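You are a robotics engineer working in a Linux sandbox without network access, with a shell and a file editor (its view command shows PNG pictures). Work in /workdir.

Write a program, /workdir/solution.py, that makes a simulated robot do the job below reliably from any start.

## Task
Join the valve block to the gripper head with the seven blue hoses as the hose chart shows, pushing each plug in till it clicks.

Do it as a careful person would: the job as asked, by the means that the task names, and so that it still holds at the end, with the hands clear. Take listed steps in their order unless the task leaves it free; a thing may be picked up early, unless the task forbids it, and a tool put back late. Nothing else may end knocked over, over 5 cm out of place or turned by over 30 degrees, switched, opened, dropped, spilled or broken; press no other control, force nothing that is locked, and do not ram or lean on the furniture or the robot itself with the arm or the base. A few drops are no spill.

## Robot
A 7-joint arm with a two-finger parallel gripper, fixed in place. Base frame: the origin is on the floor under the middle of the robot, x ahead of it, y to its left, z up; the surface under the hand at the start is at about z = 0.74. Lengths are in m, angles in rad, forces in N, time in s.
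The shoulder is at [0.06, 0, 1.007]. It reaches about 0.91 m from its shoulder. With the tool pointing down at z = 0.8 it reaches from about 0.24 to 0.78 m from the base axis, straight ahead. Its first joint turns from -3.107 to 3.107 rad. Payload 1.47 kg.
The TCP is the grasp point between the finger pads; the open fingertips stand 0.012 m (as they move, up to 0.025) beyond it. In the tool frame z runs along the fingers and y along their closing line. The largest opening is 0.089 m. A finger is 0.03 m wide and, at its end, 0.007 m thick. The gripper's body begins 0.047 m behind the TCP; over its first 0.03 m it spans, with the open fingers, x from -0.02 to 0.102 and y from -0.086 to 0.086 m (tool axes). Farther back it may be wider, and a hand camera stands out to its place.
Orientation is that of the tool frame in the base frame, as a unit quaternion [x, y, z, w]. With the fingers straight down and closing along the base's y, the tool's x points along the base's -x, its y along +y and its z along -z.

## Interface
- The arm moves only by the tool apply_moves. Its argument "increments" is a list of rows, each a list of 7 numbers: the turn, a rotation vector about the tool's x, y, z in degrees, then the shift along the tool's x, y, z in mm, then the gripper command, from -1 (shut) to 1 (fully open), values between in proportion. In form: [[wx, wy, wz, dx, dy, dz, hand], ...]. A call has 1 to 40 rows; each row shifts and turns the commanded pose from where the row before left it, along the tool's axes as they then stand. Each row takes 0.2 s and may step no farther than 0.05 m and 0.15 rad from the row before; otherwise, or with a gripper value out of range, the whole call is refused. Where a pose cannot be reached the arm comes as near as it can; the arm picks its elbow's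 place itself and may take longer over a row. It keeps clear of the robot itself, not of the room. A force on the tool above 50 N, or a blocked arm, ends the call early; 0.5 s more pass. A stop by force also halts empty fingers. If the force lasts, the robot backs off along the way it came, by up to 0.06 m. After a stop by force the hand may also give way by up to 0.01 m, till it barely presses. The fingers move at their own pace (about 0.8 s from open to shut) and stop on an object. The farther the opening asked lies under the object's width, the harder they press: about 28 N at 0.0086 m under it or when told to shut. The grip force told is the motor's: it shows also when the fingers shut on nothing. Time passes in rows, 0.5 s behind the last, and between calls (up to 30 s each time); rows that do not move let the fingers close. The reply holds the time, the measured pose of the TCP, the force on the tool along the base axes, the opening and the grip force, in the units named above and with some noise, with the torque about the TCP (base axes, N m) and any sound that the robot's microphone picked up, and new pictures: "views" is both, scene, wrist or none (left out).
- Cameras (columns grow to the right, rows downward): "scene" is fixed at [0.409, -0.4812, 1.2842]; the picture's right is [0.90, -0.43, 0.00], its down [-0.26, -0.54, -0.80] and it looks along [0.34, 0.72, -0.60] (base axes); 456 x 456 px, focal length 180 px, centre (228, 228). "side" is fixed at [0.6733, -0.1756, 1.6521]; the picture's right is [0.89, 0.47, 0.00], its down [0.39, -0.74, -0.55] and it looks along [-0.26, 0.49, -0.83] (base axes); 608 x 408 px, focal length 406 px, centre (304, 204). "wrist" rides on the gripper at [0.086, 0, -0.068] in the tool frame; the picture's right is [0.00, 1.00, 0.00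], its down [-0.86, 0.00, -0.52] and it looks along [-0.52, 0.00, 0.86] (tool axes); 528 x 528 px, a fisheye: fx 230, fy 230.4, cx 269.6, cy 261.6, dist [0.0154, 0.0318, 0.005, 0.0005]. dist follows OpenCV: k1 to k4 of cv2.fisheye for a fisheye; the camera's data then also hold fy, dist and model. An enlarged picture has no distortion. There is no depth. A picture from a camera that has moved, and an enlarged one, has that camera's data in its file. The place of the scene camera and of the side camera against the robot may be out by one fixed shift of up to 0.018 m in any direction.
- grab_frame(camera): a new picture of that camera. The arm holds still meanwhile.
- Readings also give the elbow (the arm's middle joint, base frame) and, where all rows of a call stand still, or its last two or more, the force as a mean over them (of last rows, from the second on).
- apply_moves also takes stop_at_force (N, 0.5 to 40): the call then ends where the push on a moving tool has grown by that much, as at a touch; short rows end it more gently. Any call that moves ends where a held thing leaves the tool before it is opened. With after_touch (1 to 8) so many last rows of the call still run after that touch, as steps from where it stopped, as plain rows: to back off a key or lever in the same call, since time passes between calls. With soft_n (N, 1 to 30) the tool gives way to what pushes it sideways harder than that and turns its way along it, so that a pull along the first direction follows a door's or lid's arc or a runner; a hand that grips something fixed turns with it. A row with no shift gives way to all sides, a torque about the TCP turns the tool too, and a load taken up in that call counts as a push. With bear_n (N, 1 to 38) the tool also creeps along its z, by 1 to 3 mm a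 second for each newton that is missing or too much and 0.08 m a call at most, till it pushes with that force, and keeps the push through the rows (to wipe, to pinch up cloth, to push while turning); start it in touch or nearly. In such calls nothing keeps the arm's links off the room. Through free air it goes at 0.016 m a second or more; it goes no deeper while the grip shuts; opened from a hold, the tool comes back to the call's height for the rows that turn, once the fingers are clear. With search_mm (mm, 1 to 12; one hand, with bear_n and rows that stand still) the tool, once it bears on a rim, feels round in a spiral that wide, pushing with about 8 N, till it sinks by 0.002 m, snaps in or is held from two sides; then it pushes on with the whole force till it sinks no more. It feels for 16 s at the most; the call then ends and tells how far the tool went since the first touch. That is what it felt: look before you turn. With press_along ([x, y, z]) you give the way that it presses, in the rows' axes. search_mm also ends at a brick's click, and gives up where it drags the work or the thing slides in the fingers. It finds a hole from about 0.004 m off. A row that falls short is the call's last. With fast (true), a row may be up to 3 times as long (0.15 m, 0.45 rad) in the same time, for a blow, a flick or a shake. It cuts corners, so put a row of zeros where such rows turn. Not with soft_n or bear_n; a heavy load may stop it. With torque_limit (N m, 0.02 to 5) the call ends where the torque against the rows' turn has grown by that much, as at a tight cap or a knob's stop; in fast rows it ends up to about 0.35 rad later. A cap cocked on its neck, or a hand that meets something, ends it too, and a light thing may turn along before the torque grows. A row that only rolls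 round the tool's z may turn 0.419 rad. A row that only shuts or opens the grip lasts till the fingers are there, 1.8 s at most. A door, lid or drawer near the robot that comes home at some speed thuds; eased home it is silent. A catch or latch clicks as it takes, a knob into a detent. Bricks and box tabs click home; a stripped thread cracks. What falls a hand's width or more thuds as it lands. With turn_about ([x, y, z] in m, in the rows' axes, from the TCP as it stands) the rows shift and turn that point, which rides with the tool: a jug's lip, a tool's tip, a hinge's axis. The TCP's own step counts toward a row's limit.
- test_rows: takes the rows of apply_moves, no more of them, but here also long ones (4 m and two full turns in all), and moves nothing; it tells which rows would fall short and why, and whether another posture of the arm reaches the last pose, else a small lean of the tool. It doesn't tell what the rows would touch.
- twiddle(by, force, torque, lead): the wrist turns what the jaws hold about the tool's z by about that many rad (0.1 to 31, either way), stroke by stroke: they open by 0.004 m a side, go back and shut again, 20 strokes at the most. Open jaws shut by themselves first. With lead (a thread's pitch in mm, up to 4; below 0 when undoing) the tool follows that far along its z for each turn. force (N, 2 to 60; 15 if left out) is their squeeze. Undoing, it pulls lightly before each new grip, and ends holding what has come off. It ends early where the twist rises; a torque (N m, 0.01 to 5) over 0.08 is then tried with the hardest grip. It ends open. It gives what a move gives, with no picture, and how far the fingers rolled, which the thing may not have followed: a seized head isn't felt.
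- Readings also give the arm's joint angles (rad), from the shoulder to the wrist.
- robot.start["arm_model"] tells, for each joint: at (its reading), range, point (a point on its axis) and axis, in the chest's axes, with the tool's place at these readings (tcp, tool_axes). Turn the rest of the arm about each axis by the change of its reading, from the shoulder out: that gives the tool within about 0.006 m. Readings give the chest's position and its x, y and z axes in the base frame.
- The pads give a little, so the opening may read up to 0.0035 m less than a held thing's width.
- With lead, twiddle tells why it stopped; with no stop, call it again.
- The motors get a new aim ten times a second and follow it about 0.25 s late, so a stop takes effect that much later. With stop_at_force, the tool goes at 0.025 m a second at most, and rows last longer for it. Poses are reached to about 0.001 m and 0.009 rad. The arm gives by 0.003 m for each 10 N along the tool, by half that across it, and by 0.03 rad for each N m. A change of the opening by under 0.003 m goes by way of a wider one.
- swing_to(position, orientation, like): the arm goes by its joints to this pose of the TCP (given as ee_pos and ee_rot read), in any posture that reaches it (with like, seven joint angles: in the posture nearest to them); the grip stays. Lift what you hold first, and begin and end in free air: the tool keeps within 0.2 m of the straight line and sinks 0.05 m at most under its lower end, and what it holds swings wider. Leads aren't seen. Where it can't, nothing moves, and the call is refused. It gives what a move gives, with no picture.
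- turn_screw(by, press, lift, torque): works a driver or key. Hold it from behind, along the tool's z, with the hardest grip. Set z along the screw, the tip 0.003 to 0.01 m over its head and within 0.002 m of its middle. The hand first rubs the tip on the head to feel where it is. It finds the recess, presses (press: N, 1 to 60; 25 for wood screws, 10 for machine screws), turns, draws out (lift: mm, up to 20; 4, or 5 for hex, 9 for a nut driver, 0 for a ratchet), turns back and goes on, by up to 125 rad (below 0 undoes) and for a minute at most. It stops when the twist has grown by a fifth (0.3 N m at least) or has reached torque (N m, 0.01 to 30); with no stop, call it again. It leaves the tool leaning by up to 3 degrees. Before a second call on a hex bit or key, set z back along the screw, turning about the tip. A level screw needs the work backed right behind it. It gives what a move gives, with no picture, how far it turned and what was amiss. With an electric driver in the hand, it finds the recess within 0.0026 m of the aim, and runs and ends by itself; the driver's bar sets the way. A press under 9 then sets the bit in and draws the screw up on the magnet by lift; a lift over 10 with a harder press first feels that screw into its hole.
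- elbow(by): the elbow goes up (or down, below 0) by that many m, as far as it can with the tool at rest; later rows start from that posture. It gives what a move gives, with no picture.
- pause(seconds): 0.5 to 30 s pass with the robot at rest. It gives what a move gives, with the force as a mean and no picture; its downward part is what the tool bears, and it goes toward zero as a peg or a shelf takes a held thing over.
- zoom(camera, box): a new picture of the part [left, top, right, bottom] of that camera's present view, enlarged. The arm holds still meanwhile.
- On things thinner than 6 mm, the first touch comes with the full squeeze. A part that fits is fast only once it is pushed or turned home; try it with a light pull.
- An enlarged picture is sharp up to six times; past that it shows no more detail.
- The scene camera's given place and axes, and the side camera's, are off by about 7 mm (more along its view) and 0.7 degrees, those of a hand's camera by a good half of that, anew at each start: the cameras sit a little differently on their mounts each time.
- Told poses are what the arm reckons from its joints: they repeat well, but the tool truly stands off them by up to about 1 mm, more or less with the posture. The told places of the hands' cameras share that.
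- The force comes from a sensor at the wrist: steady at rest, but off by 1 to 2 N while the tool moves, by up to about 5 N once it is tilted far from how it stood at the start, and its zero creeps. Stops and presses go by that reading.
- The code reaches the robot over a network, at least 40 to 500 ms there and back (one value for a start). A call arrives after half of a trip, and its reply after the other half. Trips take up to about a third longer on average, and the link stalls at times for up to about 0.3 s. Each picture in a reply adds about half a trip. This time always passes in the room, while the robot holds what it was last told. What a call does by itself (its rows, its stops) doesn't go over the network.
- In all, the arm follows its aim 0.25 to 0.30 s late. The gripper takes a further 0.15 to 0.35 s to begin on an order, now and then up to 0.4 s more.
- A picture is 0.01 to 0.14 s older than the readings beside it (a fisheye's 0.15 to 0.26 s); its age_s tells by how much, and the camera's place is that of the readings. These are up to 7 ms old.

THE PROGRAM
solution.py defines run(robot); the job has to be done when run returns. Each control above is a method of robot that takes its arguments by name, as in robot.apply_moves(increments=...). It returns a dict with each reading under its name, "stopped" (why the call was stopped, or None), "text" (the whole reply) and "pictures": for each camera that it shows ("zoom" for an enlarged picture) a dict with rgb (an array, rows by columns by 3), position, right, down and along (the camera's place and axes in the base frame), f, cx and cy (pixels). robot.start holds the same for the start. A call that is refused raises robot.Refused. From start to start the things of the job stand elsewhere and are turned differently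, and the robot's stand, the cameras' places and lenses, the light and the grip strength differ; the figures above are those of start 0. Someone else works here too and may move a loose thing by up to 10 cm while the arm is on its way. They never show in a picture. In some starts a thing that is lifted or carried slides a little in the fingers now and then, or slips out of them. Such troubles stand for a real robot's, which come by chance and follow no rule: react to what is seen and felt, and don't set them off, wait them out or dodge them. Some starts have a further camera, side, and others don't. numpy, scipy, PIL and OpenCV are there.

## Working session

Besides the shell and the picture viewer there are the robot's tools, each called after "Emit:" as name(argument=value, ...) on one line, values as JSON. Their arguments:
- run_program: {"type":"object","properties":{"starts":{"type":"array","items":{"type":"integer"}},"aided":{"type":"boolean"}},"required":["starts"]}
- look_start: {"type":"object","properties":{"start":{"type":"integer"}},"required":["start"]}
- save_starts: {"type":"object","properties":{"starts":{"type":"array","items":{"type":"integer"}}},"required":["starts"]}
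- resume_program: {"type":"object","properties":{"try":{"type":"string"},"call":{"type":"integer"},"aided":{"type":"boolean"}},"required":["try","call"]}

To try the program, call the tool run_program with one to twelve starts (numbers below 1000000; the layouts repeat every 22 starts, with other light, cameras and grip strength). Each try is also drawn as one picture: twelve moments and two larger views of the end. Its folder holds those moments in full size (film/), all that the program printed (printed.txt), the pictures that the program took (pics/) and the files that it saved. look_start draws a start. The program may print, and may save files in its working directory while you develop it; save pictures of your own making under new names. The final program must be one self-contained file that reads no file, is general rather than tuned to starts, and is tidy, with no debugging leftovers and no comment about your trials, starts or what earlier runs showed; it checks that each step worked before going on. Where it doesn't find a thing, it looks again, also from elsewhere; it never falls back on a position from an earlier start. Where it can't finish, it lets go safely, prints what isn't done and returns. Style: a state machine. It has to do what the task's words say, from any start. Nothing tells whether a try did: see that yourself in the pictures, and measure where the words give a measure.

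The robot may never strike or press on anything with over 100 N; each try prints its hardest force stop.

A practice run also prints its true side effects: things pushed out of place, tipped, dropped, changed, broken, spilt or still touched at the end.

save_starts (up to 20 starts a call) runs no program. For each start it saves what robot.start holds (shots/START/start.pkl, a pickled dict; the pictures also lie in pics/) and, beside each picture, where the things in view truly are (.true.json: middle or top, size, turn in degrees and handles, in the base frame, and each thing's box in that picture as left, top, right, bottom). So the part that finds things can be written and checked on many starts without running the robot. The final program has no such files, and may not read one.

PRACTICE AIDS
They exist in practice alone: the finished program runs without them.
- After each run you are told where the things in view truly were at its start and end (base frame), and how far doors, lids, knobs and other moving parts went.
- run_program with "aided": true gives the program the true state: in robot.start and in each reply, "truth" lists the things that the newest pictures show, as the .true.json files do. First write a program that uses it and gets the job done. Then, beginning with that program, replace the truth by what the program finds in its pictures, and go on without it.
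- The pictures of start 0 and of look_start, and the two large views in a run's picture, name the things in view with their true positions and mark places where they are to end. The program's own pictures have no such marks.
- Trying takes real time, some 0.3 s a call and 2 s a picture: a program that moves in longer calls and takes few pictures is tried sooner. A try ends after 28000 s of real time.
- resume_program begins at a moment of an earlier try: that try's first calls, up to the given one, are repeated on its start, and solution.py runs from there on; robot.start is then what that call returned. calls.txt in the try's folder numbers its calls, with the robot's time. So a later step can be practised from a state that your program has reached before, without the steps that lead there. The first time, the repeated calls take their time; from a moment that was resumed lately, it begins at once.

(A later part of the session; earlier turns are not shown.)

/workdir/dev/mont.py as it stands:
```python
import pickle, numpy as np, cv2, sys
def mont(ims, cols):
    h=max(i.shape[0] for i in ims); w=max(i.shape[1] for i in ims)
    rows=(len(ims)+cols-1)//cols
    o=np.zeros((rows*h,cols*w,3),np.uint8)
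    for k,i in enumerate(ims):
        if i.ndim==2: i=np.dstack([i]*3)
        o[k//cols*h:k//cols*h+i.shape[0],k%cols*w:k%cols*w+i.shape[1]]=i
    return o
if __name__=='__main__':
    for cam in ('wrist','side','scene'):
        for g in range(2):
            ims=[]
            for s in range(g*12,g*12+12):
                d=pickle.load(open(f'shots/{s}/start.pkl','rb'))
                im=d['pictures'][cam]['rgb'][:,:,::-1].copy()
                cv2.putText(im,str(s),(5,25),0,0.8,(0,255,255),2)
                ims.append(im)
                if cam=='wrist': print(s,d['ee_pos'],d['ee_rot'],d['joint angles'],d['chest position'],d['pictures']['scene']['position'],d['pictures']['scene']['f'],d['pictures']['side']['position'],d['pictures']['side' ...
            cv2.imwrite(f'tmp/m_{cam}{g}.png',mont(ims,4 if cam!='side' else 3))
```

```bash
cd /workdir; cat src/p0_dbg.py src/p1_base.py
```

```text
import pickle as _pk, time as _tm, numpy as _np  #DBG
_np.set_printoptions(precision=4, suppress=True, linewidth=220)  #DBG
_T0 = _tm.time(); _N = [0]; LIVE = [False]  #DBG
def log(*a):  #DBG
    s = ' '.join('%.4f' % v if isinstance(v, (float, _np.floating)) else str(v) for v in a)  #DBG
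    if not LIVE[0]: print(s); return  #DBG
    with open('log.txt', 'a') as f: f.write('%5.0f %s\n' % (_tm.time() - _T0, s))  #DBG
def _plain(o):  #DBG
    if isinstance(o, (list, tuple)): return type(o)(_plain(v) for v in o)  #DBG
    if isinstance(o, dict): return {k: _plain(v) for k, v in o.items()}  #DBG
    if hasattr(o, '__dict__') and not callable(o): return {'__c': type(o).__name__, **{k: _plain(v) for k, v in o.__dict__.items() if k not in ('smooth', 'robot', 'mate')}}  #DBG
    return o  #DBG
def dump(name, **k):  #DBG
    if not LIVE[0]: return  #DBG
    _N[0] += 1; n = 'd%03d_%s.pkl' % (_N[0], name); _pk.dump(_plain(k), open(n, 'wb')); log('DUMP', n)  #DBG
def _unplain(o):  #DBG
    if isinstance(o, (list, tuple)): return type(o)(_unplain(v) for v in o)  #DBG
    if isinstance(o, dict):  #DBG
        d = {k: _unplain(v) for k, v in o.items() if k != '__c'}  #DBG
        if '__c' not in o: return d  #DBG
        c = globals()[o['__c']]; x = c.__new__(c); x.__dict__.update(d); return x  #DBG
    return o  #DBG
def checkpoint(job):  #DBG
    log('CHECKPOINT t', job.arm.reply['t'])  #DBG
    dump('state', bench=job.bench, chart=job.chart, mount=job.arm.mount, t=job.arm.reply['t'])  #DBG
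RESUME = None  #DBG
def resume(job):  #DBG
    if RESUME is None or job.robot.start['t'] < 1: return None  #DBG
    d = _unplain(_pk.loads(bytes.fromhex(RESUME)))  #DBG
    job.bench, job.chart = d['bench'], d['chart']; job.arm.mount[:] = d['mount']; job.arm.set_opening(job.arm.width)  #DBG
    return job.look  #DBG
def report(job):  #DBG
    for k, p in enumerate(job.plugs):  #DBG
        m = job.plugs.index(p.mate) if p.mate else -1  #DBG
        if m > k or m < 0:  #DBG
            d = lambda q: port_name(q.port) if q.port else '(%.3f %.3f %4.0f)' % (*job.bench.local(q.centre)[:2], _np.degrees(wrap(q.yaw - job.bench.yaw)))  #DBG
            log('  HOSE', d(p), d(p.mate) if p.mate else '?', 'len %.3f cost %.1f sure %.1f alone %.1f' % (arc_lengths(p.hose)[-1], p.cost, p.sure, p.alone))  #DBG
"""Joins the valve block to the gripper head with seven hoses, as the hose chart shows.

Everything is found with the wrist camera.  One end of every hose goes into the valve
block, from the inner port outward; then the other ends go into the head, again from the
inner port outward, so that no plug has to be led round a hose that is already fast.
"""
import copy
import heapq
import itertools
import math
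from dataclasses import dataclass, field, replace
from functools import cached_property, lru_cache

import cv2
import numpy as np
from scipy import ndimage
from scipy.optimize import least_squares, linear_sum_assignment
from scipy.spatial import ConvexHull, cKDTree
from scipy.spatial.transform import Rotation

# The robot (m, rad).
UP = np.array([0.0, 0.0, 1.0])
SHOULDER = np.array([0.06, 0.0, 1.007])
WRIST_REACH = 0.636               # shoulder to wrist axis, nearly stretched
WRIST_BACK, WRIST_ASIDE = 0.247, 0.076
CAMERA_AT = np.array([0.086, 0.0, -0.068])
FULL_OPENING = 0.089
FINGERTIP = 0.025                 # beyond the TCP, fingers nearly shut
FINGER_HALF = 0.015
FINGER_THICK = 0.007
RELEASE_OPENING = 0.021
MOST_TWIST = 2.7

# The parts (m).
TABLE_Z = 0.74
PORTS = 7
PORT_PITCH = 0.04
PORT_HEIGHT = 0.048
NUT_FLATS, NUT_BORE, NUT_MIDDLE = 0.0091, 0.0066, 0.0008
VALVES, HEAD = 0, 1
# Boxes (low, high) to the right of a block's middle port, out from its face and over the table.
BLOCK_BOXES = [((-0.15, -0.08, 0), (0.15, 0, 0.098)), ((-0.14, -0.08, 0), (0.14, -0.004, 0.11)),
               ((-0.14, -0.08, 0), (0.14, -0.025, 0.127)), ((-0.25, -0.4, 0), (0.25, -0.11, 0.35))]
HEAD_BOXES = [((-0.135, -0.08, 0), (-0.117, -0.002, 0.152)), ((0.117, -0.08, 0), (0.135, -0.002, 0.152))]
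HOSE_RADIUS = 0.002
HOSE_LENGTH = 0.508
PLUG_RADIUS = 0.007
PLUG_TAIL, BODY_REAR, BODY_FRONT, PLUG_TIP = -0.0215, -0.0178, 0.0065, 0.0216
SEATED = 0.0075                   # from the port's mouth to the middle of a plug that is home

UNLIKELY = 12.0                   # costs are minus the logarithm of the odds


class Trouble(Exception):
    """A step did not work; the job goes on from a fresh look."""


class GiveUp(Exception):
    """The job cannot be finished."""


# --------------------------------------------------------------------------- geometry

def unit(v):
    v = np.asarray(v, float)
    return v / max(np.linalg.norm(v), 1e-12)


def heading(yaw):
    return np.array([np.cos(yaw), np.sin(yaw), 0.0])


def yaw_of(v):
    return float(np.arctan2(v[1], v[0]))


def wrap(angle):
    return (angle + np.pi) % (2 * np.pi) - np.pi


def bearing(point):
    return yaw_of(point - SHOULDER)


def at_height(point, z):
    return np.array([point[0], point[1], z])


def turned(rotvec):
    return Rotation.from_rotvec(rotvec).as_matrix()


def tool_axes(yaw, tilt=0.0, roll=0.0):
    """The camera's side faces yaw; the fingers lean that way by tilt, and leftward by roll."""
    ahead = heading(yaw)
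    x = ahead * np.cos(tilt) + UP * np.sin(tilt)
    z = ahead * np.sin(tilt) - UP * np.cos(tilt)
    return turned(ahead * roll) @ np.column_stack([x, np.cross(z, x), z])


@dataclass
class Pose:
    p: np.ndarray
    axes: np.ndarray

    @staticmethod
    def placing(local, point, axes):
        """The pose that brings a point of the tool frame to a point of the room."""
        return Pose(point - axes @ local, axes)

    def moved(self, shift):
        return Pose(self.p + shift, self.axes)

    def to_room(self, local):
        return self.p + np.asarray(local) @ self.axes.T

    def to_local(self, points):
        return (np.asarray(points) - self.p) @ self.axes

    def spare_reach(self):
        """How much farther the arm could stretch."""
        z = self.axes[:, 2]
        flange = self.p - WRIST_BACK * z - SHOULDER
        along = flange @ z
        across = np.linalg.norm(flange - along * z) - WRIST_ASIDE
        return WRIST_REACH - np.hypot(along, across)

    def twist(self):
        """About how far the last joint stands from its middle."""
        return wrap(yaw_of(self.axes[:, 0]) - bearing(self.p))


@dataclass
class Grid:
    """A raster on a plane in the room."""
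    corner: np.ndarray
    right: np.ndarray
    down: np.ndarray
    step: float
    shape: tuple

    @staticmethod
    def around(centre, right, down, width, height, step):
        cols, rows = int(round(width / step)) | 1, int(round(height / step)) | 1
        corner = centre - step * (cols // 2 * right + rows // 2 * down)
        return Grid(corner, right, down, step, (rows, cols))

    def points(self, cells=None):
        if cells is None:
            cells = np.dstack(np.meshgrid(np.arange(self.shape[1]), np.arange(self.shape[0])))
        return self.corner + self.step * np.asarray(cells) @ np.array([self.right, self.down])

    def cells(self, points):
        return (np.asarray(points) - self.corner) @ np.array([self.right, self.down]).T / self.step

    def offsets(self):
        """Each cell's place to the right of and below the middle."""
        rows, cols = self.shape
        return np.meshgrid((np.arange(cols) - cols // 2) * self.step,
                           (np.arange(rows) - rows // 2) * self.step)


# --------------------------------------------------------------------------- pictures

class View:
    """A picture and its camera.  mount holds the camera's offset (3) and turn (3) from where
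    the robot believes it to be; all wrist views share one such array."""

    def __init__(self, picture, mount):
        self.rgb = picture["rgb"]
        u, _, v = np.linalg.svd(np.column_stack([picture[k] for k in ("right", "down", "along")]))
        self.told = Pose(np.array(picture["position"], float), u @ v)
        self.focal = np.array([picture["f"], picture.get("fy", picture["f"])], float)
        self.centre = np.array([picture["cx"], picture["cy"]], float) - 0.5
        self.bend = picture["dist"] if picture.get("model") == "fisheye" else None
        self.mount = mount

    @property
    def pose(self):
        return Pose(self.told.to_room(self.mount[:3]), self.told.axes @ turned(self.mount[3:]))

    @cached_property
    def smooth(self):
        return blur(self.rgb.astype(np.float32), 0.7)

    def pixels_of_local(self, c):
        if self.bend is None:
            scale = 1.0 / np.maximum(c[..., 2], 1e-6)
        else:
            off_axis = np.maximum(np.hypot(c[..., 0], c[..., 1]), 1e-9)
            angle = np.arctan2(off_axis, c[..., 2])
            scale = angle * np.polyval([*self.bend[::-1], 1.0], angle * angle) / off_axis
        return self.centre + self.focal * c[..., :2] * scale[..., None]

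    def pixels(self, points):
        return self.pixels_of_local(self.pose.to_local(points))

    def slopes(self, pixels):
        """The lines of sight through the pixels, as right and down per unit of depth."""
        flat = (np.asarray(pixels, float) - self.centre) / self.focal
        if self.bend is None:
            return flat
        angles = np.linspace(0, 1.4, 141)
        bent = angles * np.polyval([*self.bend[::-1], 1.0], angles * angles)
        radius = np.maximum(np.linalg.norm(flat, axis=-1, keepdims=True), 1e-9)
        return flat * np.tan(np.interp(radius, bent, angles)) / radius

    def margin(self, pixels):
        """How far inside the picture these pixels lie."""
        rows, cols = self.rgb.shape[:2]
        u, v = pixels[..., 0], pixels[..., 1]
        return np.minimum(np.minimum(u, cols - 1 - u), np.minimum(v, rows - 1 - v))

    def warp(self, grid):
        """The picture laid onto the grid, and each cell's margin."""
        uv = np.clip(self.pixels(grid.points()), -9999, 9999).astype(np.float32)
        image = cv2.remap(self.rgb, uv, None, cv2.INTER_LINEAR, borderMode=cv2.BORDER_REPLICATE)
        return image.astype(np.float32), self.margin(uv)


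def along_sight(eye, points, z):
    """Where the lines of sight through the points reach the height z."""
    points = np.asarray(points, float)
    return eye + (points - eye) * ((z - eye[2]) / (points[..., 2] - eye[2]))[..., None]


def mosaic(views, grid):
    """Several pictures blended on the grid, and which cells they show."""
    total = np.zeros(grid.shape + (3,), np.float32)
    weights = np.zeros(grid.shape, np.float32)
    coarse = np.mgrid[0:grid.shape[1]:16, 0:grid.shape[0]:16].reshape(2, -1).T
    for view in views:
        inside = coarse[view.margin(view.pixels(grid.points(coarse))) > 0]
        if not len(inside):
            continue
        low = np.maximum(inside.min(axis=0) - 16, 0)
        part = np.s_[low[1]:inside[:, 1].max() + 16, low[0]:inside[:, 0].max() + 16]
        image, margin = view.warp(replace(grid, corner=grid.points(low), shape=weights[part].shape))
        shared = (margin > 0) & (weights[part] > 0)
        if shared.sum() > 500:
            so_far = total[part][shared][::7] / weights[part][shared][::7, None]
            image *= np.median((so_far + 5) / (image[shared][::7] + 5), axis=0)
        weight = np.square(np.square(np.clip(margin / 100, 0, None)))
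        total[part] += image * weight[..., None]
        weights[part] += weight
    return total / np.maximum(weights, 1e-30)[..., None], weights > 1e-12


def blur(image, sigma):
    return cv2.GaussianBlur(image, (0, 0), sigma)


def sample(image, cells):
    cells = np.asarray(cells)
    return ndimage.map_coordinates(image, [cells[..., 1], cells[..., 0]], order=1, mode="nearest")


def disc(radius):
    size = 2 * int(round(radius)) + 1
    return cv2.getStructuringElement(cv2.MORPH_ELLIPSE, (size, size))


def standing_out(image, radius):
    """What is higher than its surroundings and narrower than twice the radius (cells)."""
    size = 2 * int(radius) + 1
    return cv2.morphologyEx(image, cv2.MORPH_TOPHAT, np.ones((size, size), np.uint8))


def blueness(image):
    image = image.astype(np.float32)
    return (image[..., 2] - image[..., 0]) / (image[..., 2] + image[..., 0] + 30)


def peak(score):
    """The highest place (column, row), to a fraction of a cell, and its value."""
    row, col = np.unravel_index(np.argmax(score), score.shape)
    place = np.array([col, row], float)
    for k, (line, i) in enumerate(((score[row], col), (score[:, col], row))):
        if 0 < i < len(line) - 1:
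            place[k] += 0.5 * (line[i + 1] - line[i - 1]) / max(
                2 * line[i] - line[i - 1] - line[i + 1], 1e-9)
    return place, float(score[row, col])


# --------------------------------------------------------------------------- the arm

class Arm:
    """Moves by poses of the base frame, and takes the wrist camera's pictures."""

    def __init__(self, robot):
        self.robot = robot
        self.mount = np.zeros(6)
        self.hand = 1.0
        self.note(robot.start)
        self.first_view = View(robot.start["pictures"]["wrist"], self.mount)
        told = self.first_view.told
        self.camera = Pose(self.pose.to_local(told.p), self.pose.axes.T @ told.axes)

    def note(self, reply):
        self.pose = Pose(np.array(reply["ee_pos"], float),
                         Rotation.from_quat(reply["ee_rot"]).as_matrix())
        self.width = reply["width"]
        self.force = np.array(reply.get("mean force", reply["contact_force"]), float)
        self.reply = reply
        log('   .', reply['t'], self.pose.p, 'F', self.force, 'w', self.width, np.round(reply['joint angles'], 1), reply.get('heard', ''), reply.get('the tool went since the first touch', ''), (reply['stopped'] or '')[:70])  #DBG
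        return reply

    def set_opening(self, opening):
        """The opening that the next rows ask for."""
        self.hand = float(np.clip(2 * opening / FULL_OPENING - 1, -1, 1))

    def still_rows(self, count):
        return [[0.0] * 6 + [self.hand] for _ in range(count)]

    def rows(self, poses, step, turn):
        rows, here = [], self.pose
        for pose in poses:
            rotvec = Rotation.from_matrix(here.axes.T @ pose.axes).as_rotvec()
            shift = pose.p - here.p
            count = int(max(np.linalg.norm(shift) / step, np.linalg.norm(rotvec) / turn)) + 1
            for k in range(count):
                axes = here.axes @ turned(rotvec * k / count)
                row = np.r_[np.degrees(rotvec), 1000 * shift @ axes] / count
                rows.append(row.tolist() + [self.hand])
            here = pose
        return rows

    def move(self, *poses, step=0.045, turn=0.14, settle=0, **options):
        """Goes through the poses on straight lines; tells whether nothing stopped it."""
        rows = self.rows(poses, step, turn) + self.still_rows(settle)
        for first in range(0, len(rows), 40):
            reply = self.robot.apply_moves(increments=rows[first:first + 40], **options)
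            if self.note(reply)["stopped"]:
                return False
        return True

    def swing(self, pose):
        """Goes there through free air, ending with the elbow up."""
        like = [bearing(pose.p), 0.0, 0.0, 1.8, 0.0, 1.0, -float(pose.twist())]
        try:
            self.note(self.robot.swing_to(
                position=pose.p.tolist(), like=like,
                orientation=Rotation.from_matrix(pose.axes).as_quat().tolist()))
        except self.robot.Refused as why:
            log('swing refused', why)  #DBG
            self.move(*turning_path(self.pose, pose))

    def grip(self, opening):
        self.set_opening(opening)
        self.rest()

    def rest(self, rows=1):
        self.note(self.robot.apply_moves(increments=self.still_rows(rows)))

    def picture(self):
        return View(self.robot.grab_frame(camera="wrist")["pictures"]["wrist"], self.mount)

    def zoom(self, points):
        """An enlarged picture that holds the points, as far as the camera sees them."""
        lens = self.first_view
        local = self.camera.to_local(self.pose.to_local(np.reshape(points, (-1, 3))))
        local = (local - self.mount[:3]) @ turned(self.mount[3:])
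        flat = np.clip(local[:, :2] / np.maximum(local[:, 2:], 1e-3), -2.2, 2.2)
        low, high = flat.min(0), flat.max(0)
        # The enlargement spans the box's undistorted corners: find the box that gives this span.
        wanted = np.r_[low, high]
        rough = lens.pixels_of_local(np.c_[flat, np.ones(len(flat))])
        rough = np.r_[rough.min(0), rough.max(0)]

        def miss(box):
            corners = lens.slopes(box[[[0, 1], [2, 1], [0, 3], [2, 3]]])
            return np.r_[np.r_[corners.min(0), corners.max(0)] - wanted, 2e-4 * (box - rough)]

        sides = least_squares(miss, rough, max_nfev=15).x
        size = lens.rgb.shape[0]
        start = np.clip(np.floor(sides[:2]), 0, size - 24)
        end = np.clip(np.ceil(sides[2:]) + 1, start + 24, size)
        reply = self.robot.zoom(camera="wrist", box=[int(v) for v in (*start, *end)])
        return View(reply["pictures"]["zoom"], self.mount)


def turning_path(start, end, least=1):
    """Poses from start to end that keep the last joint off its stops."""
    swept = end.twist() - start.twist() + wrap(bearing(end.p) - bearing(start.p))
    lean = Rotation.from_matrix(start.axes.T @ turned(-swept * UP) @ end.axes).as_rotvec()
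    count = max(int(abs(swept) / 1.2) + 1, least)
    return [Pose(start.p + (end.p - start.p) * k,
                 turned(k * swept * UP) @ start.axes @ turned(k * lean))
            for k in np.arange(1, count + 1) / count]


def patch(centre, right, down, half_width, half_height):
    """The corners of a rectangle."""
    return np.array([centre + a * half_width * right + b * half_height * down
                     for a in (-1, 1) for b in (-1, 1)])
```

```bash
cd /workdir; cat src/p6_grips.py; cat dev/u.py dev/build.sh
```

```text
# --------------------------------------------------------------------------- planning grips

GRIP_ALONG = -0.0095              # the pads' middle on the plug: they stay clear of the face


def wire_box(low, high):
    """Points along the edges of a box."""
    steps = np.linspace(0, 1, 6)
    cube = [p for p in itertools.product(steps, repeat=3) if sum(0 < v < 1 for v in p) <= 1]
    return np.array(low) + np.array(cube) * np.subtract(high, low)


@lru_cache(maxsize=None)
def hand_points(opening):
    """The hand's outer edges in the tool frame."""
    half = opening / 2
    finger = np.vstack([
        wire_box((-FINGER_HALF, half, -0.015), (FINGER_HALF, half + FINGER_THICK, FINGERTIP)),
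        wire_box((-0.012, half, -0.02), (0.012, half + 0.013, 0.017)),
        wire_box((-0.014, half, -0.05), (0.014, half + 0.034, -0.022)),
        wire_box((-0.014, half, -0.06), (0.014, half + 0.052, -0.038))])
    return np.vstack([finger, finger * [1, -1, 1],
                      wire_box((-0.022, -0.052, -0.17), (0.024, 0.052, -0.047)),
                      wire_box((0.024, -0.027, -0.11), (0.1, 0.027, -0.062)),
                      wire_box((-0.055, -0.04, -0.2), (0.0, 0.04, -0.078))])


@dataclass
class Grip:
    pose: Pose
    opening: float
    cost: float
    plug: Plug                    # as it will go along with the hand


class Bench(Block):
    """The two blocks side by side, and the plugs that sit in them.  A port is (block, number)."""

    def __init__(self, valves, head):
        super().__init__((valves.centre + head.centre) / 2, yaw_of(valves.inward + head.inward))
        self.blocks = [valves, head]
        self.filled = set()
        self.edge = None              # how far out from the faces the table ends

    def plug_before(self, port, out=SEATED):
        block = self.blocks[port[0]]
        return Plug(block.ports()[port[1]] - out * block.inward, block.yaw, port=port)

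    def clearance(self, pose, opening):
        """How far the hand stays from the blocks, the seated plugs and the chart."""
        points = pose.to_room(hand_points(opening))
        nearest = np.inf
        for side, block in enumerate(self.blocks):
            boxes = BLOCK_BOXES + HEAD_BOXES * side
            for number in [number for where, number in self.filled if where == side]:
                right = (number - PORTS // 2) * PORT_PITCH
                boxes = boxes + [((right - PLUG_RADIUS, 0, 0), (right + PLUG_RADIUS, 0.04, 0.055))]
            local, boxes = block.local(points)[:, None], np.array(boxes)
            outside = np.maximum(boxes[:, 0] - local, local - boxes[:, 1]).max(axis=2)
            nearest = min(nearest, outside.min())
        return nearest

    def allows(self, pose, opening, margin=0.003):
        return (pose.spare_reach() > 0 and abs(pose.twist()) < MOST_TWIST
                and self.clearance(pose, opening) > margin)

    def seat_roll(self, port, held):
        """The least roll with which the hand can seat a plug that it holds so, or None."""
        for spare in (0.015, 0.0):
            for roll in np.radians([0, 8, -8, 16, -16, 24, -24]):
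                pose = carrying(held, self.plug_before(port), roll)
                if pose.spare_reach() > spare and self.allows(pose, RELEASE_OPENING, 0.001):
                    return roll
        return None


def carrying(held, plug, roll=0.0):
    """The hand's pose that puts a plug there, given the plug's pose in the tool frame."""
    return Pose.placing(held.p, plug.centre, tool_axes(plug.yaw, plug.pitch, roll) @ held.axes.T)


def in_hand(pose, plug):
    """The plug's pose in the tool frame, turned about its own axis to suit the fingers."""
    axis = plug.axis @ pose.axes
    down = unit(UP - axis * axis[2])
    return Pose(pose.to_local(plug.centre), np.column_stack([axis, np.cross(down, axis), down]))


class Clutter:
    """What else lies on the table while one plug is handled."""

    def __init__(self, plugs, handled):
        others = [plug for plug in plugs if plug is not handled]
        lines = [plug.hose[:len(plug.hose) // 2 + 1 if plug.mate else None:2]
                 for plug in others if plug.mate is not handled]
        self.hoses = np.vstack(lines + [handled.hose[arc_lengths(handled.hose) > 0.3]])
        self.plugs = np.vstack([np.zeros((0, 3))] + [plug.at(np.linspace(-0.016, 0.014, 8))
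                                                     for plug in others])

    def shifted(self, shift):
        moved = copy.copy(self)
        moved.hoses, moved.plugs = self.hoses + shift, self.plugs + shift
        return moved

    def under(self, points, radius, pose, opening):
        """For the round things under or between the fingers: how far the fingertips stay over
        them, and how far they lie from the middle."""
        tops = pose.to_local(points + radius * UP)
        below = (FINGERTIP - tops[:, 2]) / pose.axes[2, 2]
        meets = tops + below[:, None] * pose.axes[2]
        inside = ((abs(meets[:, 0]) < FINGER_HALF + radius + 0.001)
                  & (abs(meets[:, 1]) < opening / 2 + FINGER_THICK + radius + 0.001))
        return below[inside], abs(meets[inside, 1])

    def room(self, points):
        """How far the points keep from everything else, seen from above."""
        return np.minimum(cKDTree(self.hoses[:, :2]).query(points[..., :2])[0] - HOSE_RADIUS,
                          cKDTree(self.plugs[:, :2]).query(points[..., :2])[0] - PLUG_RADIUS)


def over_table(pose, opening):
    return pose.to_room(hand_points(opening))[:, 2].min() - TABLE_Z


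def plug_grips(bench, clutter, plug, tilts, flips=(False,)):
    """The ways to take the plug by its body."""
    grips = []
    if bench.local(plug.at(-0.006))[1] > bench.edge:
        return grips
    rolls = np.radians([0, 7, -7, 13, -13])
    for tilt, roll, flip, opening in itertools.product(tilts, rolls, flips, (0.026, 0.02)):
        pitch = np.clip(plug.pitch, -0.4, 0.4) * (-1 if flip else 1)
        axes = tool_axes(plug.yaw + np.pi * flip, tilt + pitch, roll)
        pose = Pose.placing([0, 0, FINGERTIP - 0.006], plug.at(GRIP_ALONG), axes)
        gaps, asides = clutter.under(clutter.hoses, HOSE_RADIUS, pose, opening)
        lying = gaps > -0.01
        rise = max(0.0, 0.0013 - over_table(pose, opening), *(0.0004 - gaps[lying]))
        pose = pose.moved(rise * axes[:, 2] / axes[2, 2])
        depths = FINGERTIP - pose.to_local(plug.at(np.linspace(-0.016, 0.004, 11)))[:, 2]
        hold = np.clip(depths / 0.003, 0, 1).mean()
        if (hold > 0.25 and not (asides[~lying] < opening / 2).any()
                and not len(clutter.under(clutter.plugs, PLUG_RADIUS, pose, opening)[0])
                and bench.allows(pose, opening) and bench.allows(pose.moved(0.04 * UP), opening)):
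            cost = (2 * (1 - hold) + abs(tilt) + 2 * abs(roll) + 0.2 * flip + 0.1 * (opening < 0.025)
                    + 0.3 * lying.any() + 1.2 * (~lying).any() + 0.5 * (pose.spare_reach() < 0.01))
            grips.append(Grip(pose, opening, cost, plug))
    return grips


def seating_grips(bench, clutter, plug, port):
    """The ways to take the plug so that it can then be pushed into the port."""
    def held(tilt):
        pose = Pose.placing([0, 0, FINGERTIP - 0.004], plug.at(GRIP_ALONG),
                            tool_axes(plug.yaw, tilt + plug.pitch))
        return in_hand(pose, plug)

    tilts = [tilt for tilt in np.radians([4, 8, 12, 16, 20, 25, 30])
             if bench.seat_roll(port, held(tilt)) is not None]
    return plug_grips(bench, clutter, plug, tilts) if abs(plug.pitch) < 0.4 else []


def shifting_grips(bench, clutter, plug):
    """The ways to take the plug only to lay it elsewhere."""
    return plug_grips(bench, clutter, plug, np.radians([0, 10, -10, 20, -20]), (False, True))


def hose_grips(bench, clutter, plug):
    """The ways to take the plug's hose where it lies on the table."""
    grips = []
    lengths = arc_lengths(plug.hose)
    on_table = lengths[np.argmax(bench.local(plug.hose)[:, 1] < bench.edge)]
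    unseen = max(0.0, HOSE_LENGTH - lengths[-1]) if on_table > 0 and plug.mate else 0.0
    for distance in np.arange(on_table + 0.021, min(on_table + 0.2, lengths[-1] - 0.015), 0.01):
        near, middle, far = along_line(plug.hose, distance + np.array([-0.012, 0, 0.012]))
        yaw = yaw_of(near - far)
        ahead = at_height(middle + (distance + unseen - PLUG_TAIL) * heading(yaw), TABLE_Z + PLUG_RADIUS)
        for flip, opening in itertools.product((False, True), (0.017, 0.011)):
            pose = Pose.placing([0, 0, FINGERTIP], at_height((near + middle + far) / 3, TABLE_Z),
                                tool_axes(yaw + np.pi * flip))
            if (not len(clutter.under(clutter.hoses, HOSE_RADIUS, pose, opening)[0])
                    and not len(clutter.under(clutter.plugs, PLUG_RADIUS, pose, opening)[0])
                    and bench.allows(pose, opening) and bench.allows(pose.moved(0.04 * UP), opening)):
                cost = 0.6 + 14 * (distance - on_table) + 0.2 * flip + 0.3 * (opening < 0.015)
                grips.append(Grip(pose, opening, cost, replace(plug, centre=ahead, yaw=yaw)))
    return grips


def rake_pose(bench, point, yaw, lean):
    """Shut fingers that lean away from the faces, with their lowest edge at the point."""
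    axes = tool_axes(yaw, 0, lean * np.sign(np.cross(heading(yaw), bench.inward)[2]))
    return Pose.placing([0, -FINGER_THICK * np.sign(axes[2, 1]), FINGERTIP], point, axes)


def rakes(bench, clutter, plug):
    """The ways to set the shut fingers behind a hose that lies close along a block."""
    grips = []
    for distance in np.arange(0.02, min(0.3, arc_lengths(plug.hose)[-1] - 0.015), 0.01):
        stretch = bench.local(along_line(plug.hose, distance + np.linspace(-0.015, 0.015, 7)))
        right, out = stretch[3, 0], stretch[:, 1].min()
        if out > 0.065:
            break
        for behind, lean, side in itertools.product((0.006, 0.002, -0.003, -0.007),
                                                    np.radians([20, 30, 40]), (-1, 1)):
            yaw = bench.yaw + side * np.pi / 2
            pose = rake_pose(bench, bench.spot(right, out - behind, TABLE_Z), yaw, lean)
            if (bench.allows(pose, 0, 0.002) and bench.allows(pose.moved(0.02 * UP), 0, 0.002)
                    and bench.allows(pose.moved(0.02 * UP - 0.06 * pose.axes[:, 2]), 0)
                    and not len(clutter.under(clutter.plugs, PLUG_RADIUS, pose, 0)[0])):
                cost = (1.2 + 10 * distance + 0.5 * lean + 40 * (0.006 - behind) + 1.2 * (behind < 0)
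                        + 0.1 * abs(pose.twist()))
                grips.append(Grip(pose, 0.0, cost, plug))
    return grips


def resting_place(bench, clutter, plug, held, opening, shunned):
    """A place for a plug that is held so: near, free, easy to reach, and natural for its hose."""
    right, out, _ = bench.local(plug.centre)
    span = min(0.2 + np.linalg.norm(held.p[:2]), 0.42)
    pivot = along_line(plug.hose, span - min(0.15, max(0.0, HOSE_LENGTH - arc_lengths(plug.hose)[-1])))
    legs = np.array([bench.local(bench.plug_before(port).centre)[0] for port in bench.filled] + [9.0])
    places = []
    for sideways, outward in itertools.product(np.arange(-0.2, 0.201, 0.02),
                                               np.arange(0.08, bench.edge - 0.04, 0.01)):
        centre = bench.spot(right + sideways, outward, TABLE_Z + PLUG_RADIUS)
        if plug.mate and math.dist(centre, plug.mate.at(-0.08)) > (0.43 if plug.mate.port else 0.5):
            continue
        for turn in (0.0, 0.35, -0.35):
            place = replace(plug, centre=centre, yaw=yaw_of(centre - pivot) + turn, pitch=0.0)
            cramped = outward < 0.14 and abs(legs - right - sideways).min() < 0.05
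            places.append((3 * np.hypot(sideways, outward - out) + abs(turn) + cramped
                           + 6 * abs(math.dist(centre, pivot) - span - 0.015)
                           + sum(math.dist(centre[:2], old[:2]) < 0.03 for old in shunned), place))
    rooms = clutter.room(np.array([place.at(np.linspace(-0.04, 0.02, 7)) for _, place in places]
                                  ).reshape(-1, 7, 3)).min(axis=1)
    costs = np.array([cost for cost, _ in places]) + 70 * np.clip(0.032 - rooms, 0, None)
    for _, place in (places[k] for k in np.argsort(costs)[:300]):
        again = Pose.placing([0, 0, FINGERTIP], place.at(GRIP_ALONG), tool_axes(place.yaw, 0.15))
        if (bench.allows(carrying(held, place), opening) and bench.allows(again, 0.026, 0.012)
                and again.spare_reach() > 0.025 and abs(again.twist()) < MOST_TWIST - 0.3):
            return place
    return None
import sys,pickle,glob,json,time
sys.path.insert(0,'/workdir/dev')
import sol
from sol import *
from mont import mont
def _un(o):
    if isinstance(o,(list,tuple)): return type(o)(_un(v) for v in o)
    if isinstance(o,dict):
        d={k:_un(v) for k,v in o.items() if k!='__c'}
        if '__c' in o:
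            c=getattr(sol,o['__c']); x=c.__new__(c); x.__dict__.update(d); return x
        return d
    return o
def ld(f): return _un(pickle.load(open(sorted(glob.glob(f))[-1],'rb')))
def old(f,mount=None):
    o,r=pickle.load(open(f,'rb')); return View(list(o['pictures'].values())[0],np.zeros(6) if mount is None else mount)
def u8(i):
    i=np.clip(i,0,255).astype(np.uint8)
    return np.ascontiguousarray(i[:,:,::-1]) if i.ndim==3 else np.dstack([i]*3)
def show(ims,cols=1,f='/workdir/tmp/a.png',scale=1):
    m=mont(ims,cols)
    if scale!=1: m=cv2.resize(m,None,fx=scale,fy=scale,interpolation=cv2.INTER_AREA if scale<1 else cv2.INTER_NEAREST)
    cv2.imwrite(f,m)
def txt(im,s,p=(3,14),c=(0,255,255),k=0.5): cv2.putText(im,str(s),(int(p[0]),int(p[1])),0,k,c,1); return im
def rd(s): return sorted(glob.glob('/workdir/runs/008_start%d'%s)+glob.glob('/workdir/runs/009_start%d'%s)+glob.glob('/workdir/runs/010_start%d'%s))[-1]
def drawfit(view,plug,k=1):
    im=u8(view.rgb)
    if k!=1: im=cv2.resize(im,None,fx=k,fy=k,interpolation=cv2.INTER_CUBIC)
    for part,local,normals in plug_outline(view,plug):
        for p in view.pixels(plug.frame.to_room(local)):
            p=(p+0.5)*k-0.5
            cv2.circle(im,(int(round(p[0])),int(round(p[1]))),1,{'body':(0,0,255),'collar':(0,255,255),'nipple':(0,255,0)}[part],-1)
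    return im
def tmap(d):
    b=d['bench']; return TableMap(d['views'],Grid.around(b.spot(0,0.16,TABLE_Z+0.003),b.right,-b.inward,1.1,0.44,0.0005))
def drawmap(m,ps=(),paths=()):
    im=u8(m.image*190)
    cols=[(0,0,255),(0,200,0),(0,200,255),(255,0,255),(255,255,0),(0,120,255),(255,255,255),(0,0,0)]
    for k,p in enumerate(paths):
        if p is not None: cv2.polylines(im,[np.round(p).astype(np.int32)],False,cols[k%8],2)
    for k,p in enumerate(ps):
        a,b=m.cells(p.at(np.array([-0.0215,0.0215]))).astype(int).tolist()
        cv2.arrowedLine(im,a,b,(0,255,255),2); cv2.putText(im,str(k),(b[0]-10,b[1]-18),0,0.9,(0,0,160),2)
    return im
def overpic(f):
    d=ld(f); m=tmap(d); ps=read_table(m,d['bench'],[])
    return drawmap(m,ps,[m.cells(p.hose) for k,p in enumerate(ps) if p.mate is None or ps.index(p.mate)>k])
def fakejob(d):
    j=Job.__new__(Job); j.bench=Bench(*d['blocks']) if 'blocks' in d else d['bench']; j.chart=[2,0,1,5,3,6,4]; j.table=tmap(d); j.tried=[]; j.looks=1; j.plugs=read_table(j.table,j.bench,[]); return j
#!/bin/bash
cd /workdir
python3 - "$1" <<'P'
import sys,glob
fs=sorted(glob.glob('src/p[1-9]*.py'))
s='\n\n'.join(open(f).read() for f in fs)
if sys.argv[1]=='final':
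    s=''.join(l for l in s.splitlines(True) if '#DBG' not in l)
    open('solution.py','w').write(s)
else:
    s=s+'\n\n'+open('src/p0_dbg.py').read()
    open('dev/sol.py','w').write(s)
    if sys.argv[1]!='lib': open('solution.py','w').write(s)
compile(s,'solution.py','exec'); print('built',len(s.splitlines()))
P
```

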